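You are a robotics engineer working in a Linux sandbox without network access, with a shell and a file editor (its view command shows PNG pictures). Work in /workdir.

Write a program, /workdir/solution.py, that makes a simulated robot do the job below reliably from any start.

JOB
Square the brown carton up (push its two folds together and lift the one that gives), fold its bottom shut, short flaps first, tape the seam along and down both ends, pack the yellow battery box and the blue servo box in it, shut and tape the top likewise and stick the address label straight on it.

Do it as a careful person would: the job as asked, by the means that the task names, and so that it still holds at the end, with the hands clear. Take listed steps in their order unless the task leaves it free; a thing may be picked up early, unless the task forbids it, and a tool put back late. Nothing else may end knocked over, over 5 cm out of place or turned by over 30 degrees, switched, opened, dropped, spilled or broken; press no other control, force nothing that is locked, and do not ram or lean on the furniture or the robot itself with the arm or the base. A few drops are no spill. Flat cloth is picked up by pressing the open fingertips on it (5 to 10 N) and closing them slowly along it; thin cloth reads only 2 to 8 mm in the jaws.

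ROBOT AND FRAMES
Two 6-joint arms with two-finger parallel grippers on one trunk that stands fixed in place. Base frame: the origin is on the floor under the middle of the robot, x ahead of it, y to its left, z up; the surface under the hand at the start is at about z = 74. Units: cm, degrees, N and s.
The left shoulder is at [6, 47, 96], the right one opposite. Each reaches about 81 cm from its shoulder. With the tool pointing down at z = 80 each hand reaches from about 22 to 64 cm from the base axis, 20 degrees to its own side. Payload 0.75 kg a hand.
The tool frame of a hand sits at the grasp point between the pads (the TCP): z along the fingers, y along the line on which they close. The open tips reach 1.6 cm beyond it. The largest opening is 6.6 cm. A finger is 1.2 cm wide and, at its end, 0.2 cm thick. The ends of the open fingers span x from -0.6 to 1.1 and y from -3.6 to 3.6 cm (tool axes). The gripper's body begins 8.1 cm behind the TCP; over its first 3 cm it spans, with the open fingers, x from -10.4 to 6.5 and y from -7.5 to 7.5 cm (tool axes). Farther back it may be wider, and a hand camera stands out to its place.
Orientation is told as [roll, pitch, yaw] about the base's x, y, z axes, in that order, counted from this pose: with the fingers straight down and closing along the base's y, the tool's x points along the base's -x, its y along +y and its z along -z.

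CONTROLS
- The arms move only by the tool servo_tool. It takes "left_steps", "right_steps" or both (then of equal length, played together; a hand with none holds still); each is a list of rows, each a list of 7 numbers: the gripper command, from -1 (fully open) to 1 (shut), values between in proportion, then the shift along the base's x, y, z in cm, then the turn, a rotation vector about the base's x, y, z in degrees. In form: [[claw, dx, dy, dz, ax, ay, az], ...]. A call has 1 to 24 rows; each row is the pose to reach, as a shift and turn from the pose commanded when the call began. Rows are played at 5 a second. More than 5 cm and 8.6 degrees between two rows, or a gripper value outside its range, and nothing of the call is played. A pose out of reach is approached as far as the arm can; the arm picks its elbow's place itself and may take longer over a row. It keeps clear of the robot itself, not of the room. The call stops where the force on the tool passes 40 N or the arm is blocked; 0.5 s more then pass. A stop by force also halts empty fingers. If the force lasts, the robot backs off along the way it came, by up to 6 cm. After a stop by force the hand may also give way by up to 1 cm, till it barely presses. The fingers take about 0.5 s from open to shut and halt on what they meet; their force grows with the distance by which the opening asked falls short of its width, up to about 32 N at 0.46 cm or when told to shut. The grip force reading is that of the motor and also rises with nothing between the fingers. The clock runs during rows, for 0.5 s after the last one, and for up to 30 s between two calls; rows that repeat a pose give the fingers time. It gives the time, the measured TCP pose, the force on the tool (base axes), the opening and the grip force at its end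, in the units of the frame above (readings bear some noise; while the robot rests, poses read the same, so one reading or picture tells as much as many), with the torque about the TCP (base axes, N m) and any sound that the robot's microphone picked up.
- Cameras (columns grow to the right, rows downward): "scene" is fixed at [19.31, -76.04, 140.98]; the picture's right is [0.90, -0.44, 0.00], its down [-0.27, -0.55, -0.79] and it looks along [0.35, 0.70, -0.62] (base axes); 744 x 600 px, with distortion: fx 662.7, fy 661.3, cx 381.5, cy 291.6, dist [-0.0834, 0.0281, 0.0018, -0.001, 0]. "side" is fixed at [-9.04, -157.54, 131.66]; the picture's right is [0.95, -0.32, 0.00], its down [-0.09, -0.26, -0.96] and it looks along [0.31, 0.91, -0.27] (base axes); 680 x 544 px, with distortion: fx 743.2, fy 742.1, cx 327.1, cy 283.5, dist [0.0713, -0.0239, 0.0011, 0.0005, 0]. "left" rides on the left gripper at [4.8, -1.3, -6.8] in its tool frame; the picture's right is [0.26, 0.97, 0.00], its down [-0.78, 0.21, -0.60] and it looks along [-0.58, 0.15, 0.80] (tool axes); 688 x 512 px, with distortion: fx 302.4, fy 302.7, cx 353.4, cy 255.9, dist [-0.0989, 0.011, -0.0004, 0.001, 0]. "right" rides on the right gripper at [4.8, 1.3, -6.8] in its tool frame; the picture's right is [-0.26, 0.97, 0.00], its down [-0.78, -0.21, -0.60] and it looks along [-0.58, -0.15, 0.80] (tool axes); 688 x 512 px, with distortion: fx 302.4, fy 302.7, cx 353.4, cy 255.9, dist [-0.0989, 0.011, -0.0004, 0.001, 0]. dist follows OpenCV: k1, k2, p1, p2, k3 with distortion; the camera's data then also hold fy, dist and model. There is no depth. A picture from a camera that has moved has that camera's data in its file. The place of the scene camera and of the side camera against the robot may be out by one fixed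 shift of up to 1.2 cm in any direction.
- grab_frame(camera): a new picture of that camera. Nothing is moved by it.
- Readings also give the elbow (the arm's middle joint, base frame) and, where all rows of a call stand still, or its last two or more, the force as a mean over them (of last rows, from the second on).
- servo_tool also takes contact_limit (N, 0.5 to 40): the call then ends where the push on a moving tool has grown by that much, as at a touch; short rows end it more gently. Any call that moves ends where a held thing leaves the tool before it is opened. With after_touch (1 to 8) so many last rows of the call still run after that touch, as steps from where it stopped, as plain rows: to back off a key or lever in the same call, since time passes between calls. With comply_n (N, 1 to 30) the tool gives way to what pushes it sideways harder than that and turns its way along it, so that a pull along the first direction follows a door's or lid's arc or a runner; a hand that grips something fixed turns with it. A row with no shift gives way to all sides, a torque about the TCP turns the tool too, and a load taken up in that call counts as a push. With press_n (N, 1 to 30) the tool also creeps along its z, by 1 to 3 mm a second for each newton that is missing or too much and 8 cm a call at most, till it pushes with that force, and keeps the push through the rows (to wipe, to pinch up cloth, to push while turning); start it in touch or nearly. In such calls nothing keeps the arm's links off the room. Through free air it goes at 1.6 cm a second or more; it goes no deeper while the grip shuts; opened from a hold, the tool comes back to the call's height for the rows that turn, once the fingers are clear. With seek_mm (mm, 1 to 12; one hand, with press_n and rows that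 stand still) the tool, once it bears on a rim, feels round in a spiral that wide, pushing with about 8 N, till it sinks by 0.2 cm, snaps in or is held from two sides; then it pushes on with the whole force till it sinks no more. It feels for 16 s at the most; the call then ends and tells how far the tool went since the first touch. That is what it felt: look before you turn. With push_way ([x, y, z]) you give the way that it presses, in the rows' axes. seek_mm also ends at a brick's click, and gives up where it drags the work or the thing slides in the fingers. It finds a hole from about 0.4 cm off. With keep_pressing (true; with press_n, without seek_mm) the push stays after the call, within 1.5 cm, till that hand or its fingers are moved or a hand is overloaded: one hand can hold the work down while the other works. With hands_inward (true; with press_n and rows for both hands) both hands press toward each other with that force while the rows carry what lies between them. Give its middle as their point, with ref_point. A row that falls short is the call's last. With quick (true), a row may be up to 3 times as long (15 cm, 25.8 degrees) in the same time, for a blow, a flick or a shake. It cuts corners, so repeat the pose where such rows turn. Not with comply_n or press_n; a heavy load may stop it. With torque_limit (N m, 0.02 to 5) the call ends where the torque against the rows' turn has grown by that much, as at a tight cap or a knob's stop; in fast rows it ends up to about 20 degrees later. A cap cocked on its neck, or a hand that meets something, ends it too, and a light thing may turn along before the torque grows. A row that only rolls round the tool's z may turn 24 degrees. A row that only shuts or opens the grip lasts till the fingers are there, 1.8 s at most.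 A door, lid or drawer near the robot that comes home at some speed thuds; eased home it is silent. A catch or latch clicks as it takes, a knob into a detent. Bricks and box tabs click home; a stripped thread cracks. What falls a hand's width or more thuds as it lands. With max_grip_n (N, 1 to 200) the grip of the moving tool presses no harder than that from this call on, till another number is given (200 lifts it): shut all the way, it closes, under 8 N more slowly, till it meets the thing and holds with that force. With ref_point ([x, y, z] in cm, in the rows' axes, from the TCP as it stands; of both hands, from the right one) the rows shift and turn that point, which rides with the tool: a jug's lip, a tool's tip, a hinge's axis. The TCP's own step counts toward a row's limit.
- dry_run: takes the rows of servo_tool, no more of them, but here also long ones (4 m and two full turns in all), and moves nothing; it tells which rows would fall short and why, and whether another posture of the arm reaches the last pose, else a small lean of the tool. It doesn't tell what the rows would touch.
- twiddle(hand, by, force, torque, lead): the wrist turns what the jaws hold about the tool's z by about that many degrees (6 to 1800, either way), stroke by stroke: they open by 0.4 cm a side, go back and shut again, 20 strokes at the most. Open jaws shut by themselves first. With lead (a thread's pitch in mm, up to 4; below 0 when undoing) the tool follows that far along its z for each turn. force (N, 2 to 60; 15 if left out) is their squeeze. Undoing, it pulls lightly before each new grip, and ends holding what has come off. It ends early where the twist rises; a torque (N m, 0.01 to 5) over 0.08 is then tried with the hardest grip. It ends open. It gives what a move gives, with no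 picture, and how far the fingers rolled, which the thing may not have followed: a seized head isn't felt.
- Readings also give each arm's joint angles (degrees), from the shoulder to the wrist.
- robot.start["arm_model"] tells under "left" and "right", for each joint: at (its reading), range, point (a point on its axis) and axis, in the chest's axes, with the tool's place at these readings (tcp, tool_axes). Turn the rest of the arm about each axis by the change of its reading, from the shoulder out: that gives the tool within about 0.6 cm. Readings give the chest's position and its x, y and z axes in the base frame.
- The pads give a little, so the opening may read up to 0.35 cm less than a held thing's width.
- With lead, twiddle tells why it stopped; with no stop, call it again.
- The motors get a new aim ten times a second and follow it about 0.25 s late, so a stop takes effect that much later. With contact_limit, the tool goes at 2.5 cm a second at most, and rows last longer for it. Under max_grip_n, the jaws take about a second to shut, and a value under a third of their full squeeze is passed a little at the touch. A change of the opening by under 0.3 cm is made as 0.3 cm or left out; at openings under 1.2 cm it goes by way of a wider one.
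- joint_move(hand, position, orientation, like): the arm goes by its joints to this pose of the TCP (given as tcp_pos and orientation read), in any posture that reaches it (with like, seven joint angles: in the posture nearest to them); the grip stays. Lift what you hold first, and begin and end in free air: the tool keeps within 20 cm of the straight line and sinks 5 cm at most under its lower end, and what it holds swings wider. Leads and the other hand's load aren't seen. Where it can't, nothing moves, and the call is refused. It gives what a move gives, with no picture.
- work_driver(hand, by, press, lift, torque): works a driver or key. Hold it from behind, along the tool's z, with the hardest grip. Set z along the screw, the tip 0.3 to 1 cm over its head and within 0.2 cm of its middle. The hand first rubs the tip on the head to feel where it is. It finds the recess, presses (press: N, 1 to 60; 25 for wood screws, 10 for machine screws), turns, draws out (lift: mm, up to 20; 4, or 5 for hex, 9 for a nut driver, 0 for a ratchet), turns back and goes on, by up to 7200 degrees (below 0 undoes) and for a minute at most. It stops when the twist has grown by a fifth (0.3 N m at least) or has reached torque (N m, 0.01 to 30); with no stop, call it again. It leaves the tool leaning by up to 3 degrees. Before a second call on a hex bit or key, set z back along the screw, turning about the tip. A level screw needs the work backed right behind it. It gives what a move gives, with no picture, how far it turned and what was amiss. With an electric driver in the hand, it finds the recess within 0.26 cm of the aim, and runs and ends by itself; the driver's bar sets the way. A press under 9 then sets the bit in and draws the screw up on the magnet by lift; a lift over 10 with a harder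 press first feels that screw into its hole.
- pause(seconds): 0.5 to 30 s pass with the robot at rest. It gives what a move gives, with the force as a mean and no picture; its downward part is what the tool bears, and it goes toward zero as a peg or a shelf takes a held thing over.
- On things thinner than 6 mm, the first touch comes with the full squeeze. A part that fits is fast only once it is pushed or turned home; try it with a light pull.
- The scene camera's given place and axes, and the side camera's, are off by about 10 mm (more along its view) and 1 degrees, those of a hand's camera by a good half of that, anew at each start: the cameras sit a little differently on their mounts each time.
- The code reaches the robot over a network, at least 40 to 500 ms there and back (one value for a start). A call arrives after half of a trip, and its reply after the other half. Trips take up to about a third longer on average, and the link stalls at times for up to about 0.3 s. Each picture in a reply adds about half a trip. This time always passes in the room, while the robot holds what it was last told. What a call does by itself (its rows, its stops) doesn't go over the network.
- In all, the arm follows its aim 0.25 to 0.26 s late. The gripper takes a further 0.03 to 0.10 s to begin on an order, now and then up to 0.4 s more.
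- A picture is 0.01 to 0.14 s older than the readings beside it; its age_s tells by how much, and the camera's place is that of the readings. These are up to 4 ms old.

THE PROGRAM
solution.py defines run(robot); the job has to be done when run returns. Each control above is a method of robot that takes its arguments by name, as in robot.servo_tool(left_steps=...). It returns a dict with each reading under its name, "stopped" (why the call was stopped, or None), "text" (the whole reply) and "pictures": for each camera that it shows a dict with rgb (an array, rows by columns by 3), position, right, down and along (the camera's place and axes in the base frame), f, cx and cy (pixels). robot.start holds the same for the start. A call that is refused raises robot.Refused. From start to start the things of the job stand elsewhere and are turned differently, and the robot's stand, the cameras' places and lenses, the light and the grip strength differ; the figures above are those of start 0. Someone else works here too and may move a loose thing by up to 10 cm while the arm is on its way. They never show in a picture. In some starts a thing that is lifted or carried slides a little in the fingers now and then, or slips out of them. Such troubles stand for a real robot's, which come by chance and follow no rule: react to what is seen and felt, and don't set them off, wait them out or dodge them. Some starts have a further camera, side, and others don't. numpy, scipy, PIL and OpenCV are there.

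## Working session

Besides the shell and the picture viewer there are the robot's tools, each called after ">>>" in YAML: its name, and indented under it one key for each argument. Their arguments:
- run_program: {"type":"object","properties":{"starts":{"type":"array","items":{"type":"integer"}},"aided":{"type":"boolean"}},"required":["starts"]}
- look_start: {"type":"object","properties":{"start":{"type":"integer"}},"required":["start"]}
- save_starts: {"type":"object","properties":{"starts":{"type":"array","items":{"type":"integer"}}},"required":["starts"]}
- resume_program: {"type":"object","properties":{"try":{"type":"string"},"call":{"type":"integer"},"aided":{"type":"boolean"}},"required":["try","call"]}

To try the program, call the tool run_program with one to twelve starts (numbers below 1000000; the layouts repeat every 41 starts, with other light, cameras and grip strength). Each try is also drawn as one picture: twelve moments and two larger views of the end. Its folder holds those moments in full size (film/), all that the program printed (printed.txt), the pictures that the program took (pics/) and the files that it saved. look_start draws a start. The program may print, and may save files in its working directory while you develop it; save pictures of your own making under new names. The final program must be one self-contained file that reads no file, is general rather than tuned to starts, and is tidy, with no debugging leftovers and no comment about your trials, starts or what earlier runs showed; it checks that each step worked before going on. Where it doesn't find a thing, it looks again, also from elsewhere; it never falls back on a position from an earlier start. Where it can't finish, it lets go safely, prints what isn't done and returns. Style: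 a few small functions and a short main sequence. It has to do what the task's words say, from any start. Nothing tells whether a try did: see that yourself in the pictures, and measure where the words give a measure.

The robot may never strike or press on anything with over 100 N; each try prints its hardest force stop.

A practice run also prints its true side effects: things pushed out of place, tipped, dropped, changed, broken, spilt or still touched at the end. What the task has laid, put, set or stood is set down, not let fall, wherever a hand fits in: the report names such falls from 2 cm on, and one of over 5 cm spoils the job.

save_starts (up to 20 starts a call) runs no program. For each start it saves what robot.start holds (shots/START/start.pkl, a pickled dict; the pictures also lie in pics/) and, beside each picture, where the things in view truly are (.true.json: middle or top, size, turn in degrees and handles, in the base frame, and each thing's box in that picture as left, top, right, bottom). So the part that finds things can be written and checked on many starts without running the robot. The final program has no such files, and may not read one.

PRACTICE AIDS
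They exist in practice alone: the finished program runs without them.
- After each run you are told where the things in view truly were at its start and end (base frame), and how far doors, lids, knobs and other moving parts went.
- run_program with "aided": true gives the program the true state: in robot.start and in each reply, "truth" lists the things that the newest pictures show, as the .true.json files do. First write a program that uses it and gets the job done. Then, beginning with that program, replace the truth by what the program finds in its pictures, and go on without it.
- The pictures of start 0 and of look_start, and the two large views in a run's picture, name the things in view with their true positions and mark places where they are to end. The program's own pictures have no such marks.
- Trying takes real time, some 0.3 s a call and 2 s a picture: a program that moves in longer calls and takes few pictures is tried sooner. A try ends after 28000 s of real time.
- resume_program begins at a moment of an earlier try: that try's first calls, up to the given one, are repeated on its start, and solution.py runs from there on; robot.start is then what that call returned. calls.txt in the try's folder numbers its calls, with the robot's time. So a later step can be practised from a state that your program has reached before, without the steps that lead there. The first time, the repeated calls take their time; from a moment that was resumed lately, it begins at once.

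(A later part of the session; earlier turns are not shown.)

```bash
cd /workdir; python3 s.py 125 | cut -c1-220 | grep -v "^  s11"
```

```text
### 125_start225 END
   drags 1 prises 1 pushes 1 creases 4 snaps 2 standing 0.71 seat 1.00 confirm 0.85 hang 0.98 tape 4.5/6.5 8.0/8.0 stuck [-0.37  0.17] -0.8 1.62
### 125_start231 GAVE UP
   drags 1 prises 1 pushes 1 creases 4 snaps 2 standing 0.79 seat 1.03 confirm 0.93  tape 6.5/6.7
### 125_start234 END
   drags 1 prises 1 pushes 1 creases 4 snaps 2 standing 0.76 seat 1.01 confirm 0.86 hang 1.01 tape 6.5/6.2 8.0/8.0 stuck [-0.33  0.37] -0.5 1.67
### 125_start236 GAVE UP
  s2 the blue box is not in the fingers <- park_boxes park_box pick_box [122]
  s2 MOVED? blue [ 35.61  17.89 155.19] [ 45.34  18.34 157.35]
  s8 a move was cut short (stopped in row 7 (right hand): the held thing left the tool; the commanded pose is now t <- pack_box pick_box check [672]
  s9 ![732] stopped in row 7 (right hand): the held thing left the tool; the commanded pose is now the heard: thud,
  s9 a move was cut short (stopped in row 7 (right hand): the held thing left the tool; the commanded pose is now t <- pack_box lower_box check [733]
  s9 the blue thing is not to be seen <- pack_box pick_box locate [781]
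  s9 the blue thing is not to be seen <- pack_box pick_box locate [833]
   drags 1 prises 1 pushes 1 creases 2 snaps 1 standing 0.79 seat 0.98 confirm 0.95  tape 6.5/6.5
### 125_start237 END
   drags 1 prises 1 pushes 1 creases 4 snaps 2 standing 0.75 seat 1.11 confirm 0.66 hang 0.99 tape 4.5/6.5 8.0/4.7 stuck [-0.43  0.21] -1.5 1.7
### 125_start238 END
  s2 the blue box is not in the fingers <- park_boxes park_box pick_box [92]
  s2 MOVED? blue [30.98  0.41 82.26] [37.67  6.04 81.19]
   drags 3 prises 2 pushes 1 creases 4 snaps 2 standing 0.78 seat 0.96 confirm 0.81 hang 1.00 tape 4.5/6.5 8.0/8.0 stuck [-0.55  0.32] -0.7 1.73
### 125_start240 END
  s9 MOVED? blue [ 35.   -44.74  85.  ] [ 35.9  -46.97  89.81]
  s9 a move was cut short (stopped in row 6 (right hand): the held thing left the tool; the commanded pose is now t <- pack_box pick_box check [679]
   drags 2 prises 1 pushes 1 creases 4 snaps 2 standing 0.76 seat 1.01 confirm 0.92 hang 0.96 tape 4.2/6.5 8.0/8.0 stuck [-0.3  0.2] -0.5 1.85
### 125_start241 END
  s8 MOVED? yellow [ 48.19 -44.12  20.83] [ 57.23 -48.3   20.74]
  s8 the yellow box does not lie ready <- pack_box pick_box plan_packing [662]
   drags 1 prises 1 pushes 1 creases 4 snaps 2 standing 0.79 seat 1.02 confirm 0.94 hang 1.00 tape 4.5/6.2 8.0/8.0 stuck [-0.47  0.1 ] -0.4 1.58
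### 125_start242 END
   drags 1 prises 1 pushes 1 creases 4 snaps 2 standing 0.80 seat 1.02 confirm 1.00 hang 0.97 tape 6.5/6.2 8.0/8.0 stuck [-0.49 -0.01] -0.5 1.32
```

```bash
cd /workdir; ls start0/pics shots/0 shots/0/pics
```

```text
shots/0:
pics
start.pkl

shots/0/pics:
000_left.json
000_left.png
000_left.true.json
000_right.json
000_right.png
000_right.true.json
000_scene.json
000_scene.png
000_scene.true.json
000_side.json
000_side.png
000_side.true.json

start0/pics:
000_left.json
000_left.png
000_right.json
000_right.png
000_scene.json
000_scene.png
000_side.json
000_side.png
```

View /workdir/runs/125_start242/film.png

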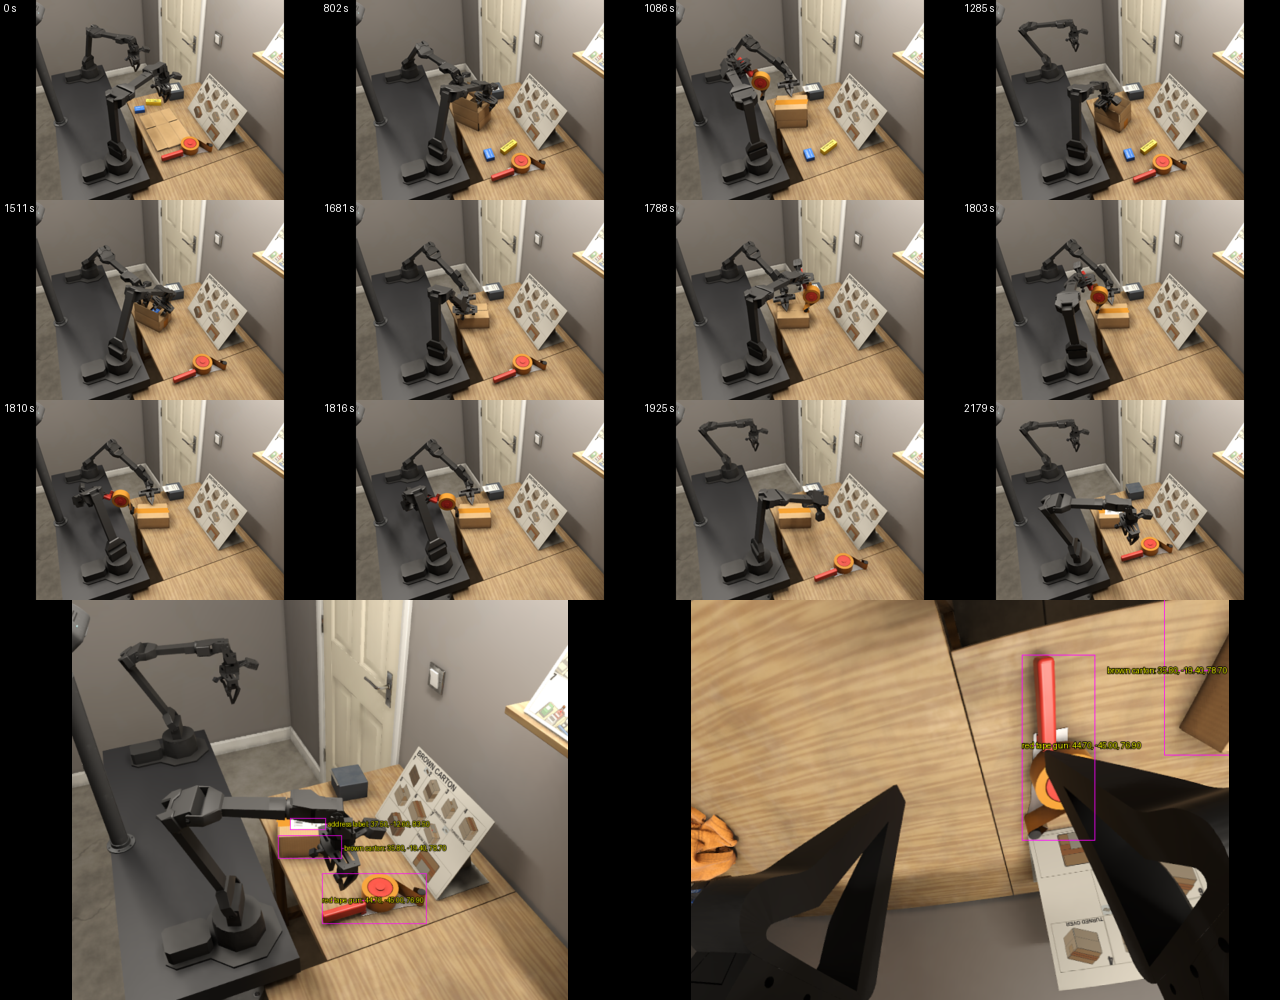

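```bash
cd /workdir && python3 - <<'E'
import cv2,numpy as np
im=cv2.imread('runs/125_start231/931_fail_side.png')
src=np.float32([[70,135],[283,112],[350,272],[150,325]]); dst=np.float32([[0,0],[1000,0],[1000,900],[0,900]])
cv2.imwrite('v/a.png',cv2.warpPerspective(im,cv2.getPerspectiveTransform(src,dst),(1000,920),flags=cv2.INTER_CUBIC))
E
```

```text
(no output)
```

View /workdir/v/a.png

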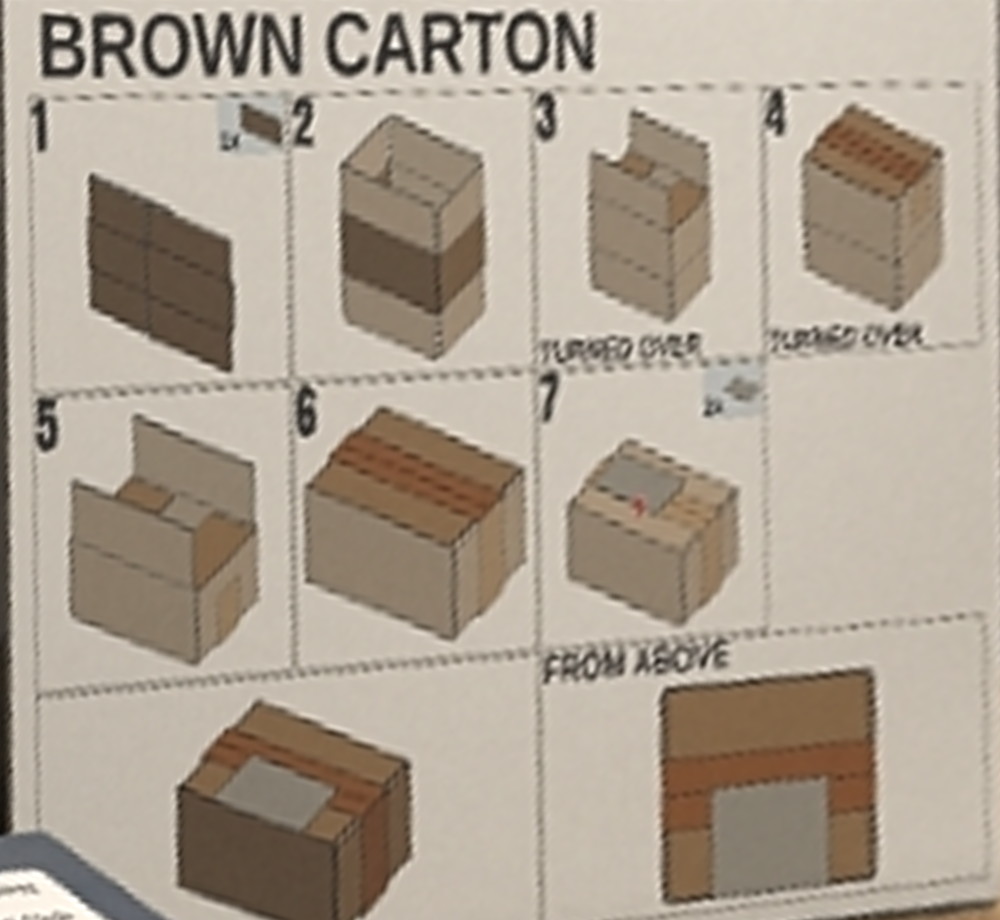

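```bash
cd /workdir; ls; wc -l src/*; cat b.sh
```

```text
b.sh
ba.py
ba2.py
ba3.py
cam.py
crop.py
dev.py
e.py
e_flip.py
e_flip2.py
fit.py
gun.py
k2.py
k3.py
kin.py
l.sh
lay.py
lay2.py
lib.py
m.sh
mock.py
mont.py
o.py
off.py
old
pick_survey.py
pics
probe.pk
rep.py
runs
s.py
shots
solution.py
src
start0
summ.py
t.py
t10.py
t2.py
t3.py
t4.py
t5.py
t6.py
t7.py
t8.py
t9.py
tp.py
v
   389 src/a_base.py
   215 src/b_sight.py
   115 src/c_fit.py
   130 src/d_things.py
   223 src/e_clear.py
   211 src/f_square.py
   298 src/g_flaps.py
   183 src/h_tape.py
   132 src/i_pack.py
   113 src/j_label.py
    48 src/k_main.py
   141 src/z_dev.py
  2198 total
#!/bin/bash
cd /workdir; cat src/[a-y]_*.py src/z_dev.py "$@" > solution.py; python3 -c "import solution"
```

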